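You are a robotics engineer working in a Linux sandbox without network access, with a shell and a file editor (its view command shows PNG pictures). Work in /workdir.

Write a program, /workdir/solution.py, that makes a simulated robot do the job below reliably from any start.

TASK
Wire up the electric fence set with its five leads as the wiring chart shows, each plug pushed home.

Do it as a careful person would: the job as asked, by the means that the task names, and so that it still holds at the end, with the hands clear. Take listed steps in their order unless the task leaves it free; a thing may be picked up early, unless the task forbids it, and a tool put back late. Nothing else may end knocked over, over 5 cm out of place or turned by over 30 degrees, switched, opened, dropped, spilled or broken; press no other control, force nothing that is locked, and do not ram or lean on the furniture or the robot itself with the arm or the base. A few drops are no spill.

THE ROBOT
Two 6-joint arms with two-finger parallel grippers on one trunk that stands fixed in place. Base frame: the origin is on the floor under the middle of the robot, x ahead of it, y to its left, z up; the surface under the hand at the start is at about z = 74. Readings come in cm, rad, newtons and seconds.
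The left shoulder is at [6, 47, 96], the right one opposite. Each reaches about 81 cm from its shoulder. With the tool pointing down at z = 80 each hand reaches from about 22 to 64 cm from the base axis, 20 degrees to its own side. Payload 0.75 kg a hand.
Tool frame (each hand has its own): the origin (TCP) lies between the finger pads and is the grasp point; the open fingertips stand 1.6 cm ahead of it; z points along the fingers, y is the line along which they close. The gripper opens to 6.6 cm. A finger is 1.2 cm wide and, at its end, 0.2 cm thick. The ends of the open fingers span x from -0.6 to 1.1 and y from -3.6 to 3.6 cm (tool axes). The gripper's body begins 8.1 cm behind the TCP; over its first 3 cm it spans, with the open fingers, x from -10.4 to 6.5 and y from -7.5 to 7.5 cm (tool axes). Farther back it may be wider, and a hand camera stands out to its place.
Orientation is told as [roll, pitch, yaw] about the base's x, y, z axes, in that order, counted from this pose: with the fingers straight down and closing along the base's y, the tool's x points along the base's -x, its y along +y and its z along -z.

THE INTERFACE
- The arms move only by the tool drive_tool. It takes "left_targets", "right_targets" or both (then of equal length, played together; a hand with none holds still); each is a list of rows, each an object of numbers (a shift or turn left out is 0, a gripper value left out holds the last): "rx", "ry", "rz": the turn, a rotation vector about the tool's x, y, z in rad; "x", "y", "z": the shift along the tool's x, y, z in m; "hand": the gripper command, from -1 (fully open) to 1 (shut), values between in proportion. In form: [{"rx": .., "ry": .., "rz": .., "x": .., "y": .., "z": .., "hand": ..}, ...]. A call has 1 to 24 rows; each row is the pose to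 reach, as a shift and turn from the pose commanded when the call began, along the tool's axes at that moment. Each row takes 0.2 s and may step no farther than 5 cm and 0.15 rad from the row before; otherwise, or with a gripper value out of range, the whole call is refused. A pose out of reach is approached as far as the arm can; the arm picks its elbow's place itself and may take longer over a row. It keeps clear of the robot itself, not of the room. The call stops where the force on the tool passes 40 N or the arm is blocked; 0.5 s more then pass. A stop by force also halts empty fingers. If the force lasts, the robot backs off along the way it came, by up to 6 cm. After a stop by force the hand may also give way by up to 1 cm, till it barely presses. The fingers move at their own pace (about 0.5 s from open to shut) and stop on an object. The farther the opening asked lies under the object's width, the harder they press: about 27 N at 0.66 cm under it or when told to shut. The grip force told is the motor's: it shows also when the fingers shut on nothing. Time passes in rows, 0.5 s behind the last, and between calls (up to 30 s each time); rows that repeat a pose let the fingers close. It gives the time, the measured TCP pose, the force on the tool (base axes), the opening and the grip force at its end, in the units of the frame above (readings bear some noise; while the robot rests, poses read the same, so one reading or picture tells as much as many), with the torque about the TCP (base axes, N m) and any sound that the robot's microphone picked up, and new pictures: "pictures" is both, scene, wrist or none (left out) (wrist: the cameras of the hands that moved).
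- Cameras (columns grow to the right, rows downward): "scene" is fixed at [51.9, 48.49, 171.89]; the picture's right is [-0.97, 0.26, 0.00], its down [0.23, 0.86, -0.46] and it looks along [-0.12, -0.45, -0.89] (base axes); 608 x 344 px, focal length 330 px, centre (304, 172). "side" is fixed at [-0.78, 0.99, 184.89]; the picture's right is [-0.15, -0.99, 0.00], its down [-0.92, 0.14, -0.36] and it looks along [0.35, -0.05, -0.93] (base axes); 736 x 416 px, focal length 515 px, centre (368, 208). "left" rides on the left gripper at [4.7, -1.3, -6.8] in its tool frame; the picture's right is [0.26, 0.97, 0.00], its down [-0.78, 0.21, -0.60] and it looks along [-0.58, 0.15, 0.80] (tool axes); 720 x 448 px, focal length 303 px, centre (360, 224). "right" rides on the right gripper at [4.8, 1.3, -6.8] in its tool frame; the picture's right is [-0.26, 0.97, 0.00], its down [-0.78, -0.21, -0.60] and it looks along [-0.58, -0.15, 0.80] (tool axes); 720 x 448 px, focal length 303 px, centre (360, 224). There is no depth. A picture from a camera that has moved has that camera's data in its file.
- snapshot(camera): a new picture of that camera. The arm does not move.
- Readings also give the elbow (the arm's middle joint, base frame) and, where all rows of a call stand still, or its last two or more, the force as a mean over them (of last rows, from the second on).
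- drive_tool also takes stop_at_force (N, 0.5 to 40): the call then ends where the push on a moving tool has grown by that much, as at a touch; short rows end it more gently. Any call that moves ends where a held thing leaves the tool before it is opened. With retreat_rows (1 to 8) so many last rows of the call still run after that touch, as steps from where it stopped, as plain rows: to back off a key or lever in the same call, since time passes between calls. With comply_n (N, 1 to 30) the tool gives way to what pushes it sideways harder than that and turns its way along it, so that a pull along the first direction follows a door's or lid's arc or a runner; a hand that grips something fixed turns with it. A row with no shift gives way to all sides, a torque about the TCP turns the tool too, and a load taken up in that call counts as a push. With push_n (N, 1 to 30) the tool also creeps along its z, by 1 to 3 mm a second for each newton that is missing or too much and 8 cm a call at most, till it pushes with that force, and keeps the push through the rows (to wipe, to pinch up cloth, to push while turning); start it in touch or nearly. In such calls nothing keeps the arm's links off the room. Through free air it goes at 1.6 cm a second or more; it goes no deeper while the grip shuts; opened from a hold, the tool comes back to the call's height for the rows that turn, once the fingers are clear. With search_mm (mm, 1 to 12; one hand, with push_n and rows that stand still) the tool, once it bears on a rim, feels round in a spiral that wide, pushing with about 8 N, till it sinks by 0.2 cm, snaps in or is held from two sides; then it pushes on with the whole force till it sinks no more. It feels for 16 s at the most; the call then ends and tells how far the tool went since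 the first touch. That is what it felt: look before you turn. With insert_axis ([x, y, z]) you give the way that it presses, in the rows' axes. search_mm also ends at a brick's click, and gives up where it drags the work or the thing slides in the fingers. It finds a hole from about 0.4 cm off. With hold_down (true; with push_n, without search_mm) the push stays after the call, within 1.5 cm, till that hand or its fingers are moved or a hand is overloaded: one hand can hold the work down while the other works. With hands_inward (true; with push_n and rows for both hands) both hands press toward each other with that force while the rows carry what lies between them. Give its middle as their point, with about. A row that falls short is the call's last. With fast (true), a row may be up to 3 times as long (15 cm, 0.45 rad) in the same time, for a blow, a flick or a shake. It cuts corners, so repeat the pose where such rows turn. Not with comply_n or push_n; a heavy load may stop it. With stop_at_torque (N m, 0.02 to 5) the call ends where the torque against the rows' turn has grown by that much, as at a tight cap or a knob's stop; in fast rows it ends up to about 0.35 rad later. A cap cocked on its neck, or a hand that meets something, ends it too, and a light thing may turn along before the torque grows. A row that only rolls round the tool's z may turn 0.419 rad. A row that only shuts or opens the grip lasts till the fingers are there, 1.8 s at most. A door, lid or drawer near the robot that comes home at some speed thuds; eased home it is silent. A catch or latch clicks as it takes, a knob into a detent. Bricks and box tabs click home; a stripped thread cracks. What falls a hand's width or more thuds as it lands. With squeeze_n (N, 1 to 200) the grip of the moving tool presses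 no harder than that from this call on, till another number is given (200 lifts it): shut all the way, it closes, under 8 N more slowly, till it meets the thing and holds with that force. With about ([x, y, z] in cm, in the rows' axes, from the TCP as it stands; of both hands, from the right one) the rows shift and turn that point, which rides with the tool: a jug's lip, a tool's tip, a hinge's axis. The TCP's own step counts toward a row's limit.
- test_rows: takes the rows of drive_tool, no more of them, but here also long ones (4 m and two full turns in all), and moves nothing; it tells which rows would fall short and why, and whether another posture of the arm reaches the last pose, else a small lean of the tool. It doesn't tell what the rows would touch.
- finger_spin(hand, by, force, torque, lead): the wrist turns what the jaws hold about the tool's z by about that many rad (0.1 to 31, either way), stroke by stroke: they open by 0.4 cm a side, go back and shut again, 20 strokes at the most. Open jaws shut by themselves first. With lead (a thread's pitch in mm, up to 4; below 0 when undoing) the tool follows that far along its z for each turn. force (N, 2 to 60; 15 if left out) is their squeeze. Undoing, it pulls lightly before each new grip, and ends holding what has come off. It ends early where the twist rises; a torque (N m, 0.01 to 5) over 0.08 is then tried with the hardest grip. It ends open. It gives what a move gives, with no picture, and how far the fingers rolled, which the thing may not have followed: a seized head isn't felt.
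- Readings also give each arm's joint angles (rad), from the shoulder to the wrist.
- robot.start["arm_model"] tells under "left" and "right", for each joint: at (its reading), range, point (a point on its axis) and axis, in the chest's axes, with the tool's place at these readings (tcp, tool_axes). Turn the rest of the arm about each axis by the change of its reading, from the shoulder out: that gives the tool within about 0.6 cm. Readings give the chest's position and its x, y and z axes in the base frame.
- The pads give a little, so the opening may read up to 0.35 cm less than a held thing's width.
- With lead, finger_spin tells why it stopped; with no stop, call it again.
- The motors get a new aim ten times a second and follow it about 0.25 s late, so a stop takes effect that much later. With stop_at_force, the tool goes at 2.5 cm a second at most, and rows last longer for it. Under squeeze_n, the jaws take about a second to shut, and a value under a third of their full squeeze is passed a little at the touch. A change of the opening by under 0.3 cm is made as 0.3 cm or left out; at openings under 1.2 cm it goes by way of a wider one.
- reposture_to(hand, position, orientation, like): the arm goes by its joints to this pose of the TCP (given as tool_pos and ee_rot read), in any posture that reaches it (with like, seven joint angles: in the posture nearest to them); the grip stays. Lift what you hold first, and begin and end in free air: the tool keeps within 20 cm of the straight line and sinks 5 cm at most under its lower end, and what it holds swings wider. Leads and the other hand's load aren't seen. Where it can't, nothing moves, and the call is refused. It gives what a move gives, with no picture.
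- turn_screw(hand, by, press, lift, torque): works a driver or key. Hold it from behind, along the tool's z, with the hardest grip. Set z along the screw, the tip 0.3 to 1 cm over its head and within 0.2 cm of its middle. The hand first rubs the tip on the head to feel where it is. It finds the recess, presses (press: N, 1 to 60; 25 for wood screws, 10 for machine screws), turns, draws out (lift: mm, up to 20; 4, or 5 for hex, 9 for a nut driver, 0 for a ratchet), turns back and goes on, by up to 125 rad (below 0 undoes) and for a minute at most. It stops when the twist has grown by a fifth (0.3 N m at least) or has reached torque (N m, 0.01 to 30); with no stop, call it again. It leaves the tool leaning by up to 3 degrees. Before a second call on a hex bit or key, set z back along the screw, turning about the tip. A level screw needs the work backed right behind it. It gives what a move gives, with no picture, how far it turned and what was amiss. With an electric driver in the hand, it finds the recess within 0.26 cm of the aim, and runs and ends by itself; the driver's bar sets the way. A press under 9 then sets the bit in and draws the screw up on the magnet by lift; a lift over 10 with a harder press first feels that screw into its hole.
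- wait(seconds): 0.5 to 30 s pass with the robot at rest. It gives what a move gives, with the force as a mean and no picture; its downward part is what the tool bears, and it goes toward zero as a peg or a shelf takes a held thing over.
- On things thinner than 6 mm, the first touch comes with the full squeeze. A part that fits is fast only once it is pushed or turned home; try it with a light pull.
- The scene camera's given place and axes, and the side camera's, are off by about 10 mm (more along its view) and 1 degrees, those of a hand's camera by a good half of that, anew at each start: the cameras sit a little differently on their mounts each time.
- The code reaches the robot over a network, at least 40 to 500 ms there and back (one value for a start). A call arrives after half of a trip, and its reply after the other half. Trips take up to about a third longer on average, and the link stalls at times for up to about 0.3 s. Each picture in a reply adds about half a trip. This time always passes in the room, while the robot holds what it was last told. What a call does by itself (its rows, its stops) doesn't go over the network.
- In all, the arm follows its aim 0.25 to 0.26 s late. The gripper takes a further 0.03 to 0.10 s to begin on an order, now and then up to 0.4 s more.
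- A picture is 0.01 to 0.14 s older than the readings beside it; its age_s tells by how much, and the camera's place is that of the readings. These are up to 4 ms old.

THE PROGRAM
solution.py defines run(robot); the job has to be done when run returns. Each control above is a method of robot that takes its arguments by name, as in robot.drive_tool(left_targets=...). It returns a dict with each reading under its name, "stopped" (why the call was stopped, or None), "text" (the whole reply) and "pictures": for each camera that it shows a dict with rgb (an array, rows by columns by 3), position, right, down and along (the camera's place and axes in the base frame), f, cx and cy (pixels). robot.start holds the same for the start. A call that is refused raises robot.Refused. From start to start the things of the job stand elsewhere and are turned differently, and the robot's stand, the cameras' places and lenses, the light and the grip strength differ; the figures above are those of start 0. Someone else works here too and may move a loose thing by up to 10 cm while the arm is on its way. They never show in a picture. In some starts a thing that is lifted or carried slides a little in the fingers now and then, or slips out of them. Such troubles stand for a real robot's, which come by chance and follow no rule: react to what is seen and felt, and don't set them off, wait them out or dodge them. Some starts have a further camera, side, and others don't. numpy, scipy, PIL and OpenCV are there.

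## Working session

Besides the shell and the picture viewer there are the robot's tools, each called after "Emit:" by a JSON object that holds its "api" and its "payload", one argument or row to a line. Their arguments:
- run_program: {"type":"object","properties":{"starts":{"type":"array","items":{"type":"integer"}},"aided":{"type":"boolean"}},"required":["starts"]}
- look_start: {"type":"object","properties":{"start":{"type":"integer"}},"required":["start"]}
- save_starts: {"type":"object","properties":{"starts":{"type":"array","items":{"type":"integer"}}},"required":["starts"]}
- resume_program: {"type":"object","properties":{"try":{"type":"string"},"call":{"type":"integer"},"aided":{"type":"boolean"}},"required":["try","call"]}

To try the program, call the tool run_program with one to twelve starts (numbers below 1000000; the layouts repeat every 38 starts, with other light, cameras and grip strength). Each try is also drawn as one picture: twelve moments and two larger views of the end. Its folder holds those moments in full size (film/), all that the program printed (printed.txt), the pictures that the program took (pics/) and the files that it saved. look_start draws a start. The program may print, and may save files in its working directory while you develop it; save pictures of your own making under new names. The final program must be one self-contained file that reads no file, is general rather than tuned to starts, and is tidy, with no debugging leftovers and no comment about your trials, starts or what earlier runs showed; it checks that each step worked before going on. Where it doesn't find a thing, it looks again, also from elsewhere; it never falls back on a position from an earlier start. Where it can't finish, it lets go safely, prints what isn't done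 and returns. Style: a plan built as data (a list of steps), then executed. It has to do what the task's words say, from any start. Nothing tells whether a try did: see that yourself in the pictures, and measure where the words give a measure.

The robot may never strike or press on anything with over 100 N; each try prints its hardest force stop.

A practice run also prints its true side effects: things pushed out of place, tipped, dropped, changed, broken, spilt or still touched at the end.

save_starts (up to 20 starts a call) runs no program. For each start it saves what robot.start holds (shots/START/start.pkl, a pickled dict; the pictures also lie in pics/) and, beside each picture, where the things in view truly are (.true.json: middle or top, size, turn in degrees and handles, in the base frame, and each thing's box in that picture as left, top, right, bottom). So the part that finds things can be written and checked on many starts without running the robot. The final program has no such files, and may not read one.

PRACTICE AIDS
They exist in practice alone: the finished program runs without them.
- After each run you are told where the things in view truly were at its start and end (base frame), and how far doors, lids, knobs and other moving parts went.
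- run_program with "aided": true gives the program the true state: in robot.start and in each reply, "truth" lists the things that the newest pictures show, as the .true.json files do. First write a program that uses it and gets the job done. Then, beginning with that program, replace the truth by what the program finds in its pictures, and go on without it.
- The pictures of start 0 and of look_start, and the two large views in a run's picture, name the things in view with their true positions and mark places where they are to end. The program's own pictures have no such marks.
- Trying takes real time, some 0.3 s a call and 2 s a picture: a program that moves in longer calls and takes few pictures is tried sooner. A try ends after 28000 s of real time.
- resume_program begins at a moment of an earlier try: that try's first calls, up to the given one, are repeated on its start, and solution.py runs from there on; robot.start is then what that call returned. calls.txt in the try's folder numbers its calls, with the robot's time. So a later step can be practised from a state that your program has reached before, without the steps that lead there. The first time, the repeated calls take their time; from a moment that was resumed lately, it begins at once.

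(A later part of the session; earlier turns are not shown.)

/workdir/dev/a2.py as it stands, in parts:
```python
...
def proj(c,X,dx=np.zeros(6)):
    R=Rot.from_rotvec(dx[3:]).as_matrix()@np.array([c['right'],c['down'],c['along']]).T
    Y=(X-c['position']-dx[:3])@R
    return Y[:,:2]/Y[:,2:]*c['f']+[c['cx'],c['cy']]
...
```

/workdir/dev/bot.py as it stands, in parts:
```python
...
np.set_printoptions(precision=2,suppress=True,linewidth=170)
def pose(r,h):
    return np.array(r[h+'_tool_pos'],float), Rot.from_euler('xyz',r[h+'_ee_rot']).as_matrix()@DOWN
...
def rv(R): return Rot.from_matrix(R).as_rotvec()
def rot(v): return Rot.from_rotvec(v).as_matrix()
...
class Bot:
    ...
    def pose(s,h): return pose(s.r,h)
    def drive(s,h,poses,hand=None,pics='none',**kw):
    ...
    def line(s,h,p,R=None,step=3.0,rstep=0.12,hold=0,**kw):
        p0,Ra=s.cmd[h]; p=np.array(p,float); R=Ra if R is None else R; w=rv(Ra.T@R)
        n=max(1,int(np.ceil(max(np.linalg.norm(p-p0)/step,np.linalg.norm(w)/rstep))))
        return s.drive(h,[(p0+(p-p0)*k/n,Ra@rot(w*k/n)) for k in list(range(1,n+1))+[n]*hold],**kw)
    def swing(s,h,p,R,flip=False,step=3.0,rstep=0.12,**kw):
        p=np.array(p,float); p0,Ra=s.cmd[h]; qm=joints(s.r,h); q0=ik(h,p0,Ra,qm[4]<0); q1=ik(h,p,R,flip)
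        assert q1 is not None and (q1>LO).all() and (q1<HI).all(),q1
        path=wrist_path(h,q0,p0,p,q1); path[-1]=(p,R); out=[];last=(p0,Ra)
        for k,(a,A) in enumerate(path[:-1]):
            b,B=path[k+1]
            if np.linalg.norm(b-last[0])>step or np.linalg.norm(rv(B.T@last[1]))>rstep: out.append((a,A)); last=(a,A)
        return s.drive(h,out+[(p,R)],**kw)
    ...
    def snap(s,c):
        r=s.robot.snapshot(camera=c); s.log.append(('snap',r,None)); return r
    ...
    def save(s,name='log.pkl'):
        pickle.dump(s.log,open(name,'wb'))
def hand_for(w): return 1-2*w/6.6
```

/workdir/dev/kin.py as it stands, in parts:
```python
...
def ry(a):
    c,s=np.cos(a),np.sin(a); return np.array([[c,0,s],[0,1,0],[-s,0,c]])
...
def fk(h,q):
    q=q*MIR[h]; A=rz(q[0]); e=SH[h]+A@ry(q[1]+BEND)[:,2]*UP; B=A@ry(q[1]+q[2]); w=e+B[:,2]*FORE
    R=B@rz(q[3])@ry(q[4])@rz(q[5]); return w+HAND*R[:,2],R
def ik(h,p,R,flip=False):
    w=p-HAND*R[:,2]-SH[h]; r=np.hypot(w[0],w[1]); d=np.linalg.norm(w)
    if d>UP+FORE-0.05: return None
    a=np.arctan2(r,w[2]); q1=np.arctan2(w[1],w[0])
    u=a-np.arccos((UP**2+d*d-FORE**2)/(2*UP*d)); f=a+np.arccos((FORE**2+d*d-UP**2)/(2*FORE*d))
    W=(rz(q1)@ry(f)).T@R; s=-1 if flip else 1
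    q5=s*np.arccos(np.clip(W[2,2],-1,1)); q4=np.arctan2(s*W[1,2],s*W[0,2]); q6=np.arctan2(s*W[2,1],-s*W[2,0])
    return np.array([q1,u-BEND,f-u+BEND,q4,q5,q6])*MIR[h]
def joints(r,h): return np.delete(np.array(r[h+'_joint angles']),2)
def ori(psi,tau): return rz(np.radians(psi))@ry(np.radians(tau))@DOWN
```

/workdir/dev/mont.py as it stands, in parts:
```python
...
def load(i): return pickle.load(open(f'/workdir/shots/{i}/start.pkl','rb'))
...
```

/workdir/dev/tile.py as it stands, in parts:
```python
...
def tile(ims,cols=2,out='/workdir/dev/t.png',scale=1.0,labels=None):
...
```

```bash
cd /workdir; head -12 runs/007_start0/printed.txt | cut -c1-420; cat > dev/a4.py <<'E'
import sys; sys.path.insert(0,'/workdir/dev')
from bot import *; from tile import tile
L=pickle.load(open(f'runs/{sys.argv[1]}/log.pkl','rb'))
ims=[];lab=[]
for k,(h,r,c) in enumerate(L):
    for cam,p in r.get('pictures',{}).items():
        if cam in('left','right') and k>0: ims.append(p['rgb']); lab.append(f'{k}{cam}')
tile(ims,4,scale=0.62,labels=lab)
E
python3 dev/a4.py 007_start2
```

```text
35 left [24, 10, 75.7] {'stopped': None, 'text': "left hand would fall short: row 1 (row 1: the arm would meet the robot's body; short by 2.1 cm and 0.122 rad; no clear posture reaches the last pose from here; it does with the tool turned by [0.0, 0.209, 0.14] rad about the base axes)", 'left hand would fall short': "row 1 (row 1: the arm would meet the robot's body; short by 2.1 cm and 0.122 rad; no clear posture re
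20 left [24, 10, 75.7] {'stopped': None, 'text': "left hand would fall short: row 1 (row 1: the arm would meet the robot's body; short by 0.9 cm and 0.052 rad; no clear posture reaches the last pose from here; it does with the tool turned by [0.0, 0.244, 0.087] rad about the base axes)", 'left hand would fall short': "row 1 (row 1: the arm would meet the robot's body; short by 0.9 cm and 0.052 rad; no clear posture r
0 left [24, 10, 75.7] {'stopped': None, 'text': 'every row is in reach', 'every row is in reach': ''}
35 left [22, 10, 75.7] {'stopped': None, 'text': "left hand would fall short: row 1 (row 1: the arm would meet the robot's body; short by 4.4 cm and 0.244 rad; no clear posture reaches the last pose from here; it does with the tool turned by [0.0, 0.436, 0.297] rad about the base axes)", 'left hand would fall short': "row 1 (row 1: the arm would meet the robot's body; short by 4.4 cm and 0.244 rad; no clear posture r
20 left [22, 10, 75.7] {'stopped': None, 'text': "left hand would fall short: row 1 (row 1: the arm would meet the robot's body; short by 4.5 cm and 0.244 rad; no clear posture reaches the last pose from here; it does with the tool turned by [0.0, 0.489, 0.175] rad about the base axes)", 'left hand would fall short': "row 1 (row 1: the arm would meet the robot's body; short by 4.5 cm and 0.244 rad; no clear posture r
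0 left [22, 10, 75.7] {'stopped': None, 'text': "left hand would fall short: row 1 (row 1: the arm would meet the robot's body; short by 4.9 cm and 0.244 rad; no clear posture reaches the last pose from here; it does with the tool turned by [0.0, 0.524, -0.017] rad about the base axes)", 'left hand would fall short': "row 1 (row 1: the arm would meet the robot's body; short by 4.9 cm and 0.244 rad; no clear posture r
35 left [20, 10, 75.7] {'stopped': None, 'text': "left hand would fall short: row 1 (row 1: the arm would meet the robot's body; short by 7.0 cm and 0.384 rad; no clear posture reaches the last pose from here)", 'left hand would fall short': "row 1 (row 1: the arm would meet the robot's body; short by 7.0 cm and 0.384 rad; no clear posture reaches the last pose from here)"}
20 left [20, 10, 75.7] {'stopped': None, 'text': "left hand would fall short: row 1 (row 1: the arm would meet the robot's body; short by 7.1 cm and 0.384 rad; no clear posture reaches the last pose from here)", 'left hand would fall short': "row 1 (row 1: the arm would meet the robot's body; short by 7.1 cm and 0.384 rad; no clear posture reaches the last pose from here)"}
0 left [20, 10, 75.7] {'stopped': None, 'text': "left hand would fall short: row 1 (row 1: the arm would meet the robot's body; short by 7.2 cm and 0.367 rad; no clear posture reaches the last pose from here)", 'left hand would fall short': "row 1 (row 1: the arm would meet the robot's body; short by 7.2 cm and 0.367 rad; no clear posture reaches the last pose from here)"}
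35 left [18, 10, 75.7] {'stopped': None, 'text': "left hand would fall short: row 1 (row 1: the arm would meet the robot's body; short by 9.4 cm and 0.506 rad; no clear posture reaches the last pose from here)", 'left hand would fall short': "row 1 (row 1: the arm would meet the robot's body; short by 9.4 cm and 0.506 rad; no clear posture reaches the last pose from here)"}
20 left [18, 10, 75.7] {'stopped': None, 'text': "left hand would fall short: row 1 (row 1: the arm would meet the robot's body; short by 9.3 cm and 0.471 rad; no clear posture reaches the last pose from here)", 'left hand would fall short': "row 1 (row 1: the arm would meet the robot's body; short by 9.3 cm and 0.471 rad; no clear posture reaches the last pose from here)"}
0 left [18, 10, 75.7] {'stopped': None, 'text': "left hand would fall short: row 1 (row 1: the arm would meet the robot's body; short by 9.2 cm and 0.471 rad; no clear posture reaches the last pose from here)", 'left hand would fall short': "row 1 (row 1: the arm would meet the robot's body; short by 9.2 cm and 0.471 rad; no clear posture reaches the last pose from here)"}
```

View /workdir/dev/t.png

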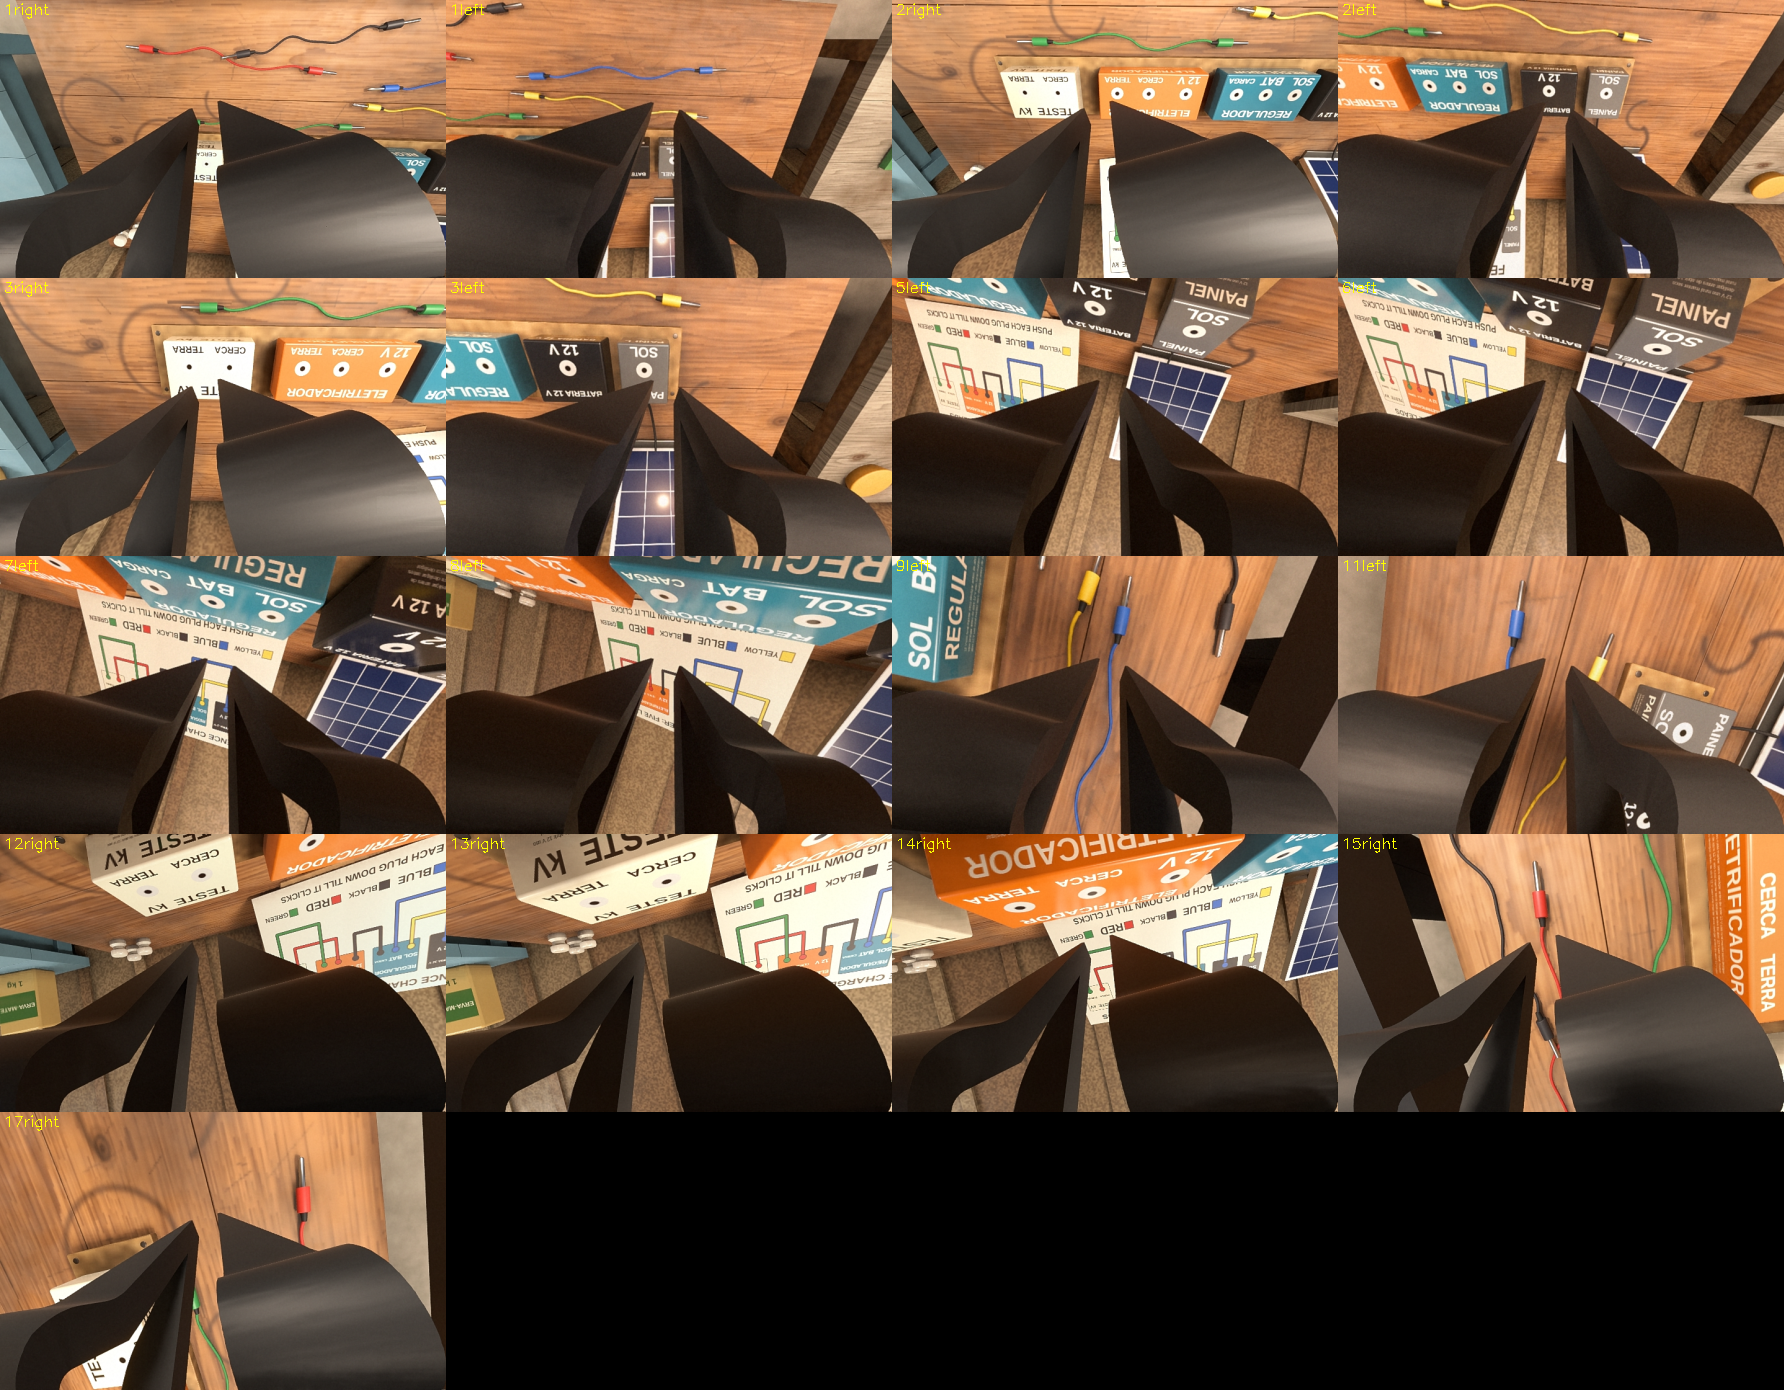

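```bash
cd /workdir; sed -i 's/^def pose(r,h):/import builtins\n_F=[]\ndef print(*a,**k):\n    if not _F: _F.append(open("log.txt","w"))\n    builtins.print(*a,**k,file=_F[0],flush=True)\ndef pose(r,h):/' dev/bot.py; cat > solution.py <<'E'
import sys; sys.path.insert(0,'/workdir/dev')
from bot import *
def ok(b,h,p,R):
    p0,Ra=b.cmd[h]; rows=[dict(zip(['x','y','z','rx','ry','rz'],map(float,np.r_[Ra.T@(np.array(q)-p0)/100,rv(Ra.T@R)]))) for q in ([32,p[1],95],[32,p[1],p[2]],p)]
    r=b.robot.test_rows(**{h+'_targets':rows}); return r['text']
def run(robot):
    b=Bot(robot)
    b.swing('right',[38,-16,104],ori(90,-68),flip=False,hand=1,step=4.5,rstep=0.14)
    b.line('left',[38,8,98],ori(0,0),hand=hand_for(3.0),hold=1); b.snap('right')
    b.line('left',[38,8,98],ori(-90,0),hold=1); b.snap('right')
    b.line('left',[38,8,100],ori(-90,-60),hold=1); b.snap('right')
    b.line('left',[36,16,100],ori(-90,0),hold=1)
    b.line('right',[35,-40,104],ori(60,-60))
    for z in (75.7,78,81,84,87):
        print('z',z,ok(b,'left',[12,20,z],ori(-90,0))[:150])
    for psi,tau,roll in [(-90,0,0),(-90,25,0),(-90,35,0),(-70,25,0),(-55,25,0),(-55,35,0),(-30,25,0),(0,25,0),(0,0,0),(-90,25,10),(-90,25,20),(-90,0,20),(-70,25,10),(-110,25,0),(-135,25,0)]:
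        print(psi,tau,roll,ok(b,'left',[12,20,75.7],ry(np.radians(roll))@ori(psi,tau))[:150])
    b.save()
E
python3 -c "
import sys; sys.path.insert(0,'dev')
from kin import *
print(ik('right',np.array([38,-16,104.]),ori(90,-68)),ik('right',np.array([35,-40,104.]),ori(60,-60)),ik('left',np.array([38,8,100.]),ori(-90,-60)))"
```

```text
[ 0.37121369  0.06200505  1.99726747  1.37322814  1.07833733 -1.93650156] [-0.3747333  -0.38166154  2.36674738  1.12812526  1.24628116 -1.87149147] [ 0.59545427  0.21130567  1.84781177  1.28115044  0.8452557  -1.78444451]
```

Emit:
{"api": "run_program", "payload": {
  "starts": [8]
}}

```text
start 8: the program ran to its end; ended at 31 s after 29 calls; force stops 0; side effects: none; picture: runs/008_start8/film.png
truly, at the start (base frame, cm): yellow lead middle [43.3, 19.9, 74.3]; yellow jack plug middle [44.9, 37.5, 74.7], turned 175.0 degrees; yellow jack plug middle [41.7, 2.3, 74.7], turned 175.0 degrees; blue lead middle [35.6, 19.5, 74.3]; blue jack plug middle [33.3, 37.1, 74.7], turned -173.0 degrees; blue jack plug middle [37.9, 2.0, 74.7], turned -173.0 degrees; black lead middle [30.2, -6.8, 74.3]; black jack plug middle [32.5, 7.2, 74.7], turned 171.0 degrees; black jack plug middle [27.9, -20.8, 74.7], turned 171.0 degrees; red lead middle [39.6, -25.4, 74.3]; red jack plug middle [39.4, -7.7, 74.7], turned -179.0 degrees; red jack plug middle [39.9, -43.1, 74.7], turned -179.0 degrees; green lead middle [44.9, -26.3, 74.3]; green jack plug middle [46.4, -8.7, 74.7], turned 175.0 degrees; green jack plug middle [43.4, -43.9, 74.7], turned 175.0 degrees
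truly, at the end (base frame, cm): yellow lead middle [43.3, 19.9, 74.3]; yellow jack plug middle [44.9, 37.5, 74.7], turned 175.0 degrees; yellow jack plug middle [41.7, 2.3, 74.7], turned 175.0 degrees; blue lead middle [35.6, 19.5, 74.3]; blue jack plug middle [33.3, 37.1, 74.7], turned -173.0 degrees; blue jack plug middle [37.9, 2.0, 74.7], turned -173.0 degrees; black lead middle [30.2, -6.8, 74.3]; black jack plug middle [32.5, 7.2, 74.7], turned 171.0 degrees; black jack plug middle [27.9, -20.8, 74.7], turned 171.0 degrees; red lead middle [39.6, -25.4, 74.3]; red jack plug middle [39.4, -7.7, 74.7], turned -179.0 degrees; red jack plug middle [39.9, -43.1, 74.7], turned -179.0 degrees; green lead middle [44.9, -26.3, 74.3]; green jack plug middle [46.4, -8.7, 74.7], turned 175.0 degrees; green jack plug middle [43.4, -43.9, 74.7], turned 175.0 degrees
```

```bash
cd /workdir; sed -e "s/left hand would fall short: //" runs/008_start8/log.txt | tail -20 | cut -c1-120; cat > dev/a5.py <<'E'
import sys; sys.path.insert(0,'/workdir/dev')
from bot import *; from tile import tile
L=pickle.load(open('runs/008_start8/log.pkl','rb'))
ims=[]
for k,(h,r,c) in enumerate(L):
    if h!='snap': continue
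    c=r['pictures']['right']; p,R=pose(L[k-1][1],'left')
    a=np.argmin(np.abs(R[1,:2]))  # tool axis lying across the view
    s=24; A,Z=np.meshgrid(np.arange(-14,14,1/s),np.arange(-20,4,1/s))
    X=p+A[...,None]*R[:,a]+Z[...,None]*R[:,2]
    Y=(X-c['position'])@np.array([c['right'],c['down'],c['along']]).T
    u=(Y[...,:2]/Y[...,2:]*c['f']+[c['cx'],c['cy']]).astype(np.float32)
    im=cv2.remap(c['rgb'],u[...,0],u[...,1],cv2.INTER_CUBIC); im=(255*(im/255.)**0.6).astype(np.uint8)
    for g in range(-14,14,2): cv2.line(im,((g+14)*s,0),((g+14)*s,999),(0,255,0) if g else (255,0,0),1); cv2.putText(im,str(g),((g+14)*s+2,570),0,0.4,(255,255,255))
    for g in range(-20,4,2): cv2.line(im,(0,(g+20)*s),(999,(g+20)*s),(0,255,0) if g else (255,0,0),1); cv2.putText(im,str(g),(2,(g+20)*s-2),0,0.4,(255,255,255))
    ims.append(im)
tile(ims,3)
E
python3 dev/a5.py
```

```text
z 75.7 row 3 (row 3: the arm would meet the robot's body; short by 13.2 cm and 0.0 rad; no clear posture reaches the las
z 78 row 3 (row 3: the arm would meet the robot's body; short by 10.0 cm and 0.0 rad; no clear posture reaches the last 
z 81 row 3 (row 3: the arm would meet the robot's body; short by 8.9 cm and 0.0 rad; no clear posture reaches the last p
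z 84 row 3 (row 3: the arm would meet the robot's body; short by 7.6 cm and 0.0 rad; no clear posture reaches the last p
z 87 every row is in reach
-90 0 0 row 3 (row 3: the arm would meet the robot's body; short by 13.2 cm and 0.0 rad; no clear posture reaches the la
-90 25 0 row 3 (row 3: the arm would meet the robot's body; short by 13.3 cm and 0.0 rad; no clear posture reaches the l
-90 35 0 row 3 (row 3: the arm would meet the robot's body; short by 13.0 cm and 0.0 rad; no clear posture reaches the l
-70 25 0 row 3 (row 3: the arm would meet the robot's body; short by 11.8 cm and 0.0 rad; no clear posture reaches the l
-55 25 0 row 3 (row 3: the arm would meet the robot's body; short by 10.4 cm and 0.0 rad; no clear posture reaches the l
-55 35 0 row 3 (row 3: the arm would meet the robot's body; short by 9.9 cm and 0.0 rad; no clear posture reaches the la
-30 25 0 row 3 (row 3: the arm would meet the robot's body; short by 8.4 cm and 0.0 rad; no clear posture reaches the la
0 25 0 row 3 (row 3: the arm would meet the robot's body; short by 6.7 cm and 0.0 rad; no clear posture reaches the last
0 0 0 row 3 (row 3: the arm would meet the robot's body; short by 8.8 cm and 0.0 rad; no clear posture reaches the last 
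-90 25 10 row 3 (row 3: the arm would meet the robot's body; short by 11.9 cm and 0.0 rad; no clear posture reaches the 
-90 25 20 row 3 (row 3: the arm would meet the robot's body; short by 8.3 cm and 0.0 rad; no clear posture reaches the l
-90 0 20 row 3 (row 3: the arm would meet the robot's body; short by 8.0 cm and 0.0 rad; no clear posture reaches the la
-70 25 10 row 3 (row 3: the arm would meet the robot's body; short by 10.1 cm and 0.0 rad; no clear posture reaches the 
-110 25 0 row 3 (row 3: the arm would meet the robot's body; short by 14.5 cm and 0.0 rad; no clear posture reaches the 
-135 25 0 row 3 (row 3: the arm would meet the robot's body; short by 17.7 cm and 0.0 rad; no clear posture reaches the 
```

View /workdir/dev/t.png

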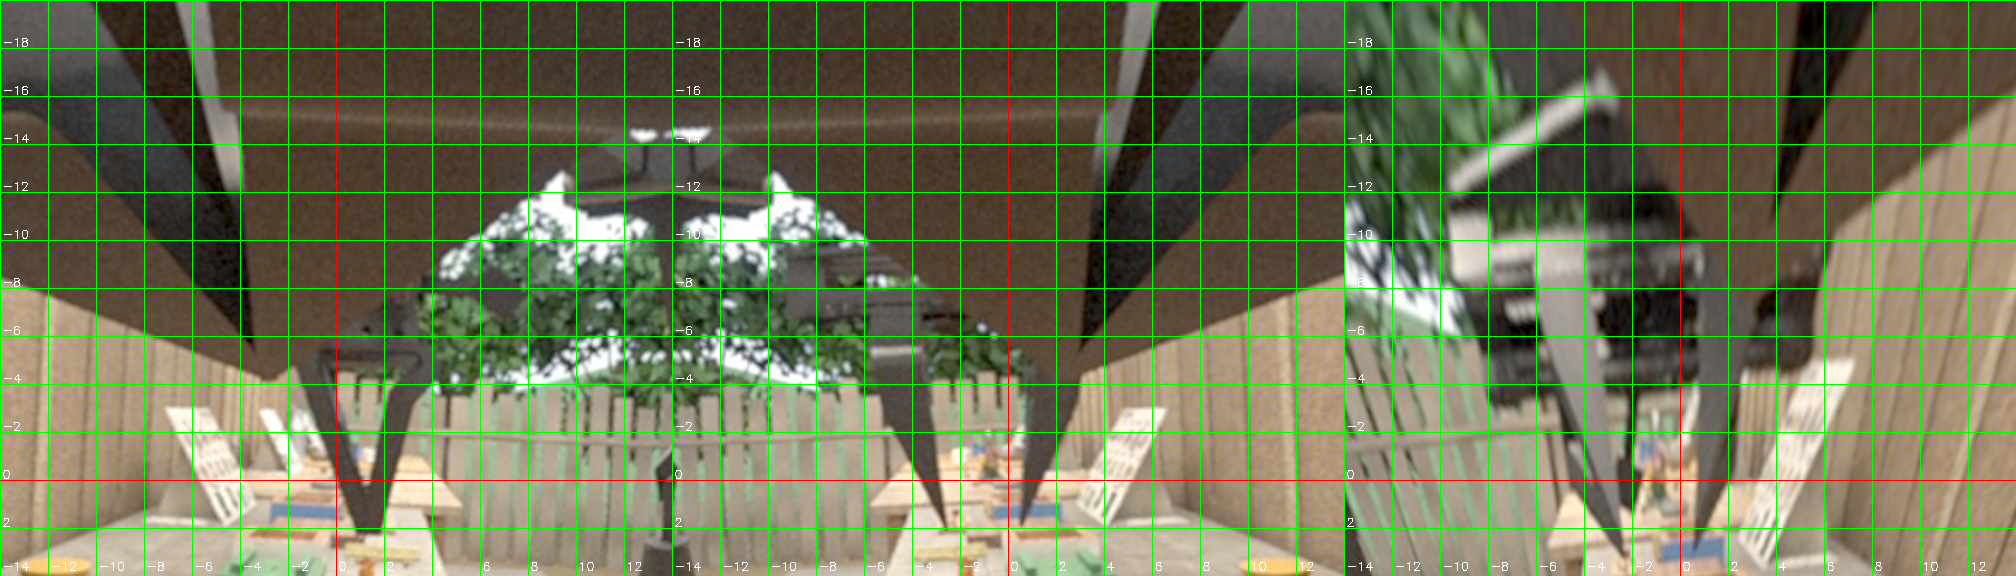

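```bash
cd /workdir; cat > solution.py <<'E'
import sys; sys.path.insert(0,'/workdir/dev')
from bot import *
def run(robot):
    b=Bot(robot)
    b.swing('right',[38,-18,112],ori(90,-72),flip=False,hand=-1,step=4.5,rstep=0.14)
    b.line('left',[38,8,96],ori(0,0),hand=hand_for(3.0),hold=1); b.snap('right')
    b.line('left',[38,8,96],ori(-90,0),hold=1); b.snap('right')
    b.line('left',[38,8,96],ori(80,0),hold=1); b.snap('right')
    b.save()
E
```

```text
(no output)
```

Emit:
{"api": "run_program", "payload": {
  "starts": [8],
  "aided": true
}}

```text
start 8: the program ran to its end; ended at 20 s after 8 calls; force stops 0; side effects: none; picture: runs/009_start8/film.png
truly, at the start (base frame, cm): yellow lead middle [43.3, 19.9, 74.3]; yellow jack plug middle [44.9, 37.5, 74.7], turned 175.0 degrees; yellow jack plug middle [41.7, 2.3, 74.7], turned 175.0 degrees; blue lead middle [35.6, 19.5, 74.3]; blue jack plug middle [33.3, 37.1, 74.7], turned -173.0 degrees; blue jack plug middle [37.9, 2.0, 74.7], turned -173.0 degrees; black lead middle [30.2, -6.8, 74.3]; black jack plug middle [32.5, 7.2, 74.7], turned 171.0 degrees; black jack plug middle [27.9, -20.8, 74.7], turned 171.0 degrees; red lead middle [39.6, -25.4, 74.3]; red jack plug middle [39.4, -7.7, 74.7], turned -179.0 degrees; red jack plug middle [39.9, -43.1, 74.7], turned -179.0 degrees; green lead middle [44.9, -26.3, 74.3]; green jack plug middle [46.4, -8.7, 74.7], turned 175.0 degrees; green jack plug middle [43.4, -43.9, 74.7], turned 175.0 degrees
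truly, at the end (base frame, cm): yellow lead middle [43.3, 19.9, 74.3]; yellow jack plug middle [44.9, 37.5, 74.7], turned 175.0 degrees; yellow jack plug middle [41.7, 2.3, 74.7], turned 175.0 degrees; blue lead middle [35.6, 19.5, 74.3]; blue jack plug middle [33.3, 37.1, 74.7], turned -173.0 degrees; blue jack plug middle [37.9, 2.0, 74.7], turned -173.0 degrees; black lead middle [30.2, -6.8, 74.3]; black jack plug middle [32.5, 7.2, 74.7], turned 171.0 degrees; black jack plug middle [27.9, -20.8, 74.7], turned 171.0 degrees; red lead middle [39.6, -25.4, 74.3]; red jack plug middle [39.4, -7.7, 74.7], turned -179.0 degrees; red jack plug middle [39.9, -43.1, 74.7], turned -179.0 degrees; green lead middle [44.9, -26.3, 74.3]; green jack plug middle [46.4, -8.7, 74.7], turned 175.0 degrees; green jack plug middle [43.4, -43.9, 74.7], turned 175.0 degrees
```

```bash
cd /workdir; sed -i 's/008_start8/009_start8/; s/s=24/s=20/; s/,570/,470/' dev/a5.py; python3 dev/a5.py
```

```text
(no output)
```

View /workdir/dev/t.png

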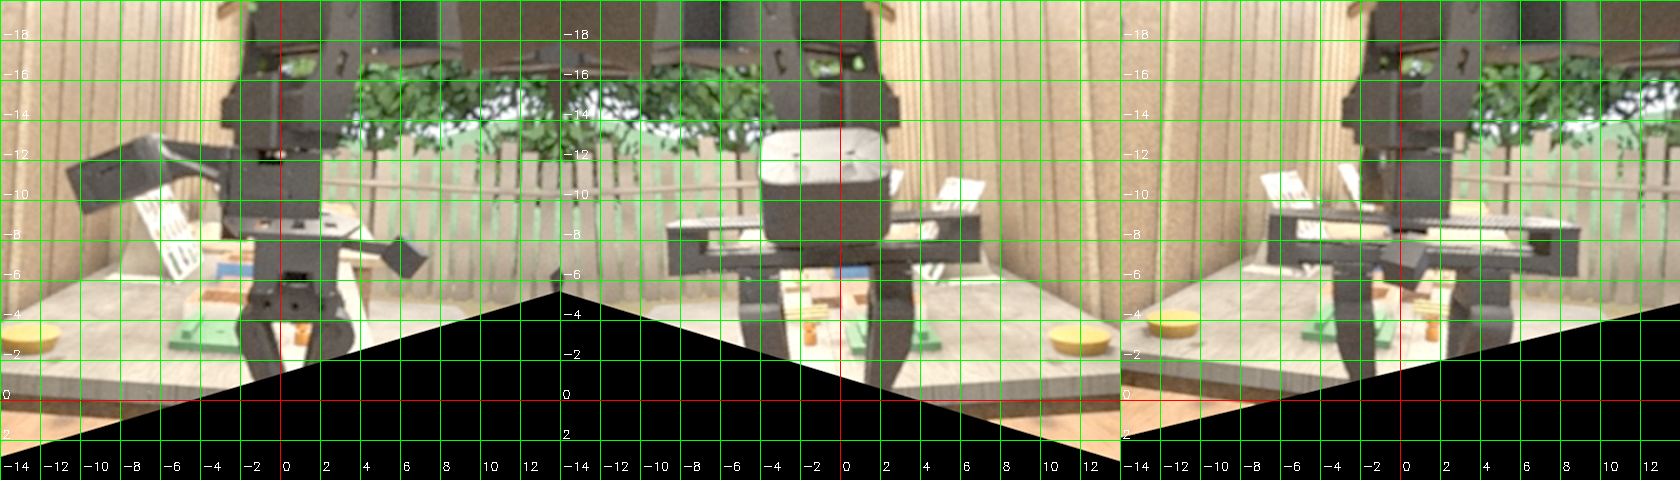

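```bash
cd /workdir; cat > dev/a6.py <<'E'
import sys; sys.path.insert(0,'/workdir/dev')
from bot import *
from builtins import print
np.set_printoptions(precision=1,suppress=True,linewidth=170,formatter={'float':lambda x:'%6.1f'%x})
for f in ['007_start0','007_start2','007_start7','007_start8']:
  for hh in('left','right'):
    D=[];last=None
    for h,r,c in pickle.load(open(f'runs/{f}/log.pkl','rb')):
        if c is None: continue
        if h=='both': c=c[hh]
        elif h!=hh: continue
        fl=joints(r,hh)[4]<0
        qm=ik(hh,*pose(r,hh),fl); qc=ik(hh,*c,fl)
        if last is not None: D.append((qm-last,1000*(qc-qm)))
        last=qm
    D=np.array(D)
    print(f,hh,' | '.join('%5.1f±%3.1f %5.1f±%3.1f'%(np.median(D[D[:,0,j]>.03,1,j]),np.std(D[D[:,0,j]>.03,1,j]),np.median(D[D[:,0,j]<-.03,1,j]),np.std(D[D[:,0,j]<-.03,1,j])) for j in range(6)))
E
python3 dev/a6.py 2>/dev/null
cat >> dev/bot.py <<'E'
PLAY=np.array([4,18,10,12,8,8])*1e-3
def fine(b,h,p,R,n=1,hold=1,**kw):
    fl=joints(b.r,h)[4]<0; pm,Rm=b.pose(h); qm=ik(h,pm,Rm,fl); rows=[]
    for k in list(range(1,n+1))+[n]*hold:
        a=pm+(p-pm)*k/n; A=rot(rv(R@Rm.T)*k/n)@Rm; q=ik(h,a,A,fl); e=ik(h,p,R,fl)-qm
        c,C=fk(h,q+PLAY*np.clip(e/0.002,-1,1)); rows.append((c,C))
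    r=b.drive(h,rows,**kw); pm,Rm=b.pose(h); print('      fine err',pm-p,np.degrees(rv(Rm@R.T)))
    return r
E
cat > solution.py <<'E'
import sys; sys.path.insert(0,'/workdir/dev')
from bot import *
def held(r):
    t=max([t for t in r['truth'] if t['name']=='yellow jack plug'],key=lambda t:t['centre'][2]); print('      T',t['centre'],t['tilt'],t['yaw']); return np.array(t['centre'])
def run(robot):
    b=Bot(robot); h='left'
    Ri=ori(0,-55); b.cmd[h]=(np.array([49.71,27.72,88.25]),Ri)
    r=fine(b,h,np.array([48.6,27.3,85.2]),Ri,n=3,pics='wrist'); c=held(r)
    base=b.pose(h)[0]+np.array([50.05,27.3,83.9])-c
    for off in ([0.15,0],[-0.25,0],[0,0.25],[0,0]):
        t=base+[*off,0]; print('OFF',off)
        fine(b,h,t,Ri); r=fine(b,h,t,Ri,pics='wrist'); held(r)
        r=fine(b,h,t-[0,0,1.8],Ri,n=5,pics='wrist'); held(r)
        if off!=[0,0]: r=fine(b,h,t,Ri,n=3)
    for z in (2.6,3.1,3.5,3.9,4.3,4.7):
        r=fine(b,h,t-[0,0,z],Ri,n=2,pics='wrist'); held(r)
    r=b.drive(h,[b.pose(h)]*3,hand=hand_for(3.0),pics='wrist'); held(r)
    b.save()
E
```

```text
007_start0 left   6.1±2.0   0.5±2.7 |  18.2±3.2 -10.2±17.1 |   0.6±8.9 -19.0±7.4 |   7.6±7.2 -11.9±3.0 |   7.6±3.2  -6.7±9.1 |   7.7±8.9  -0.8±8.9
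007_start0 right   5.3±0.5  -1.8±0.9 |  13.5±2.1  -6.7±9.7 |   7.9±7.8  -8.7±3.7 |   4.5±3.8  -4.0±5.4 |   7.6±2.8  -5.1±3.7 |   7.1±4.4   0.7±5.5
007_start2 left   3.5±2.8   3.0±2.9 |  15.5±6.9  -7.4±13.6 |   1.0±4.1 -17.8±18.7 |  -0.3±2.3 -13.3±3.2 |   8.7±3.6  -8.1±7.2 |   6.8±7.1   0.3±3.5
007_start2 right   5.3±1.3  -1.5±0.6 |  19.9±7.9  -5.4±8.3 |   6.8±11.0 -12.6±7.7 |  -0.4±10.3  -6.6±3.2 |   6.1±1.6 -12.0±1.0 |   5.7±4.8  -1.6±7.0
007_start7 left   4.7±1.1  -1.8±3.2 |  14.3±4.4 -11.4±16.8 |   1.1±10.0  -8.6±2.8 |  -0.4±8.7 -11.6±4.4 |   8.5±4.6  -7.8±3.9 |   5.0±3.1  -4.2±3.8
007_start7 right   5.8±5.2  -4.6±6.2 |  15.2±3.6  -0.8±7.1 |   3.8±6.5 -17.4±5.4 |   7.2±9.4   2.9±9.4 |   4.1±4.7  -4.7±5.6 |  -1.0±1.7   1.6±8.2
007_start8 left   4.0±0.0  -0.6±2.9 |  10.3±1.2 -15.8±16.4 |   0.7±6.9   3.9±6.5 |  -3.9±6.5  -9.9±5.3 |   9.3±3.5 -12.0±6.0 |   7.6±4.4   2.9±5.8
007_start8 right  11.5±6.0  -2.0±2.8 |  13.5±8.7  -5.0±13.4 |   5.0±9.5 -11.5±5.0 | -12.6±12.7 -15.5±6.1 |   8.6±4.4 -11.4±9.9 |  11.8±8.5   3.7±9.5
```

Emit:
{"api": "resume_program", "payload": {
  "try": "005_start0",
  "call": 16,
  "aided": true
}}

```text
start 0: the program ran to its end; ended at 58 s after 23 calls; force stops 1, the hardest at 40 N; side effects: fence yellow lead a is still touched; picture: runs/010_start0/film.png
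truly, at the start (base frame, cm): yellow lead middle [39.0, 19.0, 74.3]; yellow jack plug middle [41.3, 36.5, 74.7], turned 172.0 degrees; yellow jack plug middle [36.7, 1.5, 74.7], turned 172.0 degrees; blue lead middle [43.2, 21.0, 74.3]; blue jack plug middle [45.6, 38.7, 74.7], turned 174.0 degrees; blue jack plug middle [42.0, 3.4, 74.7], turned 174.0 degrees; black lead middle [29.2, -7.1, 74.3]; black jack plug middle [29.1, 7.1, 74.7], turned -180.0 degrees; black jack plug middle [29.3, -21.3, 74.7], turned -180.0 degrees; red lead middle [25.7, -21.3, 74.3]; red jack plug middle [22.8, -3.8, 74.7], turned -171.0 degrees; red jack plug middle [28.6, -38.7, 74.7], turned -171.0 degrees; green lead middle [42.4, -37.1, 74.3]; green jack plug middle [42.1, -19.4, 74.7], turned -179.0 degrees; green jack plug middle [42.7, -54.8, 74.7], turned -179.0 degrees; wiring chart middle [75.1, -20.2, 87.4], turned -91.0 degrees
truly, at the end (base frame, cm): yellow lead middle [49.3, 17.6, 79.7]; yellow jack plug middle [50.4, 27.5, 80.9], turned -105.0 degrees; yellow jack plug middle [38.0, 6.8, 74.9], turned 143.0 degrees; blue lead middle [43.2, 21.0, 74.3]; blue jack plug middle [45.6, 38.7, 74.7], turned 174.0 degrees; blue jack plug middle [42.0, 3.4, 74.7], turned 174.0 degrees; black lead middle [29.2, -7.1, 74.3]; black jack plug middle [29.1, 7.1, 74.7], turned -180.0 degrees; black jack plug middle [29.3, -21.3, 74.7], turned -180.0 degrees; red lead middle [25.7, -21.3, 74.3]; red jack plug middle [22.8, -3.8, 74.7], turned -171.0 degrees; red jack plug middle [28.6, -38.7, 74.7], turned -171.0 degrees; green lead middle [42.4, -37.1, 74.3]; green jack plug middle [42.1, -19.4, 74.7], turned -179.0 degrees; green jack plug middle [42.7, -54.8, 74.7], turned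 -179.0 degrees; wiring chart middle [75.1, -20.2, 87.4], turned -91.0 degrees
```

```bash
cd /workdir; d=$(ls -d runs/* | tail -1); echo $d; sed -E 's/ cmd=.*F=/ F=/; s/ q=.*stop=None//' $d/log.txt | cut -c1-200
```

```text
runs/010_start0
[1] t=28.8 real=4.6 left n=4 F=[2.7, -0.1, 2.6] w=1.26 g=27.1
      fine err [-0.13 -0.13 -0.29] [ 0.46 -0.01 -0.26]
      T [49.9, 27.4, 84.2] 2 -79.0
OFF [0.15, 0]
[2] t=29.9 real=2.5 left n=2 F=[-4.0, 3.6, 1.8] w=1.26 g=27.1
      fine err [-0.11 -0.18 -0.3 ] [ 0.1   0.17 -0.49]
[3] t=30.9 real=3.4 left n=2 F=[-1.0, 0.8, -4.2] w=1.26 g=26.9
      fine err [-0.13  0.17 -0.33] [0.53 0.51 0.58]
      T [50.0, 27.5, 83.5] 1 -78.0
[4] t=32.8 real=6.1 left n=6 F=[-5.4, 3.8, 15.1] w=1.26 g=27.2
      fine err [0.43 0.05 1.12] [ 0.13 -2.01  0.02]
      T [50.5, 27.3, 83.3] 8 -81.0
[5] t=34.3 real=3.9 left n=4 F=[4.7, -2.2, -4.5] w=1.26 g=26.9
      fine err [-0.28  0.04 -0.41] [0.3  0.57 0.19]
OFF [-0.25, 0]
[6] t=35.3 real=1.9 left n=2 F=[5.2, -3.1, -3.8] w=1.26 g=27.1
      fine err [-0.19 -0.11 -0.39] [ 0.4   0.28 -0.24]
[7] t=36.4 real=2.6 left n=2 F=[-0.5, 0.4, -3.6] w=1.26 g=27.5
      fine err [-0.25  0.01 -0.4 ] [-0.    0.8   0.17]
      T [49.4, 27.3, 83.5] 5 -81.0
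[8] t=38.2 real=4.7 left n=6 F=[-4.1, 4.2, 14.5] w=1.28 g=26.8
      fine err [ 0.6  -0.14  1.16] [-0.06 -1.89 -0.09]
      T [50.2, 27.1, 83.4] 14 -82.0
[9] t=39.7 real=3.8 left n=4 F=[3.6, -2.7, -5.7] w=1.26 g=26.7
      fine err [-0.36  0.02 -0.53] [0.17 0.91 0.23]
OFF [0, 0.25]
[10] t=40.8 real=2.8 left n=2 F=[-2.7, 1.0, -3.4] w=1.26 g=27.4
      fine err [-0.16 -0.28 -0.25] [ 0.    0.28 -0.4 ]
[11] t=41.8 real=3.5 left n=2 F=[3.3, -2.0, -4.6] w=1.26 g=27.4
      fine err [-0.12  0.02 -0.27] [0.07 0.51 0.32]
      T [49.7, 27.5, 83.7] 16 -82.0
[12] t=43.7 real=5.9 left n=6 F=[-1.9, 3.3, 13.4] w=1.28 g=26.8
      fine err [ 0.42 -0.02  0.91] [-0.13 -1.49  0.1 ]
      T [50.2, 27.5, 83.2] 23 -83.0
[13] t=45.2 real=3.1 left n=4 F=[4.2, -2.5, -6.1] w=1.26 g=27.1
      fine err [-0.36 -0.03 -0.54] [0.1  0.8  0.03]
OFF [0, 0]
[14] t=46.2 real=2.3 left n=2 F=[0.3, -0.5, -3.5] w=1.26 g=27.0
      fine err [-0.07  0.   -0.13] [0.16 0.28 0.58]
[15] t=47.2 real=3.9 left n=2 F=[4.3, -4.3, -4.2] w=1.26 g=27.0
      fine err [-0.23 -0.05 -0.32] [-0.07  0.57  0.08]
      T [49.6, 27.2, 83.7] 25 -83.0
[16] t=49.1 real=6.1 left n=6 F=[-3.2, 4.3, 10.3] w=1.26 g=27.3
      fine err [ 0.42 -0.15  0.66] [-0.1  -1.09 -0.03]
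      T [50.2, 27.1, 83.0] 34 -85.0
[17] t=50.4 real=4.0 left n=3 F=[5.4, 0.5, 12.5] w=1.26 g=27.1
      fine err [ 0.59 -0.11  1.27] [-0.35 -2.3  -0.24]
      T [50.4, 27.1, 82.8] 38 -85.0
[18] t=51.7 real=3.7 left n=3 F=[3.1, 3.8, 16.0] w=1.26 g=27.2
      fine err [ 0.62 -0.04  1.73] [-1.13 -2.21  0.82]
      T [50.4, 27.1, 82.8] 39 -85.0
[19] t=53.0 real=3.2 left n=3 F=[5.2, -0.7, 8.0] w=1.26 g=27.2
      fine err [ 0.12 -0.24  0.33] [-0.36 -0.58 -0.4 ]
      T [49.9, 26.9, 81.2] 76 -90.0
[20] t=54.3 real=3.2 left n=3 F=[-10.5, 3.9, 14.2] w=1.26 g=27.1
      fine err [ 0.12 -0.21  0.7 ] [-0.51 -1.1   0.33]
      T [49.8, 27.0, 81.2] 76 -89.0
[21] t=55.6 real=3.8 left n=3 F=[-13.2, 8.3, 19.9] w=1.26 g=27.0
      fine err [ 0.33 -0.31  1.09] [-0.76 -1.33  0.24]
      T [50.0, 26.9, 81.2] 76 -89.0
[22] t=56.9 real=3.6 left n=3 F=[-9.4, 3.3, 21.6] w=1.26 g=26.9
      fine err [ 0.4  -0.35  1.47] [-1.04 -1.74  0.15]
      T [50.1, 26.8, 81.2] 76 -89.0
[23] t=57.8 real=2.5 left n=3 F=[-5.3, 2.1, 3.9] w=2.92 g=0.2 q=[ 0.65  0.51  2.17 -2.18  0.67  2.72] stop=stopped in row 2 (left hand): the force on the tool passed its limit at 40 N (the readings ar
      ['stops so far: 1, the hardest at 40 N', 'stopped in row 2 (left hand): the force on the tool passed its limit at 40 N (the readings are from after the stop); the commanded pose is now the measu
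      T [50.3, 27.9, 80.9] 90 -106.0
```

```bash
cd /workdir; cat > dev/a7.py <<'E'
import sys; sys.path.insert(0,'/workdir/dev')
import pickle; from tile import tile
L=pickle.load(open(f'runs/{sys.argv[1]}/log.pkl','rb'))
ims=[];lab=[]
for k,(h,r,c) in enumerate(L):
    for cam,p in r.get('pictures',{}).items():
        if cam in('left','right'): ims.append(p['rgb'][0:180,310:470]); lab.append(f'{k+1}')
tile(ims[:10],5,scale=2.2,labels=lab)
E
python3 dev/a7.py 010_start0
```

```text
(no output)
```

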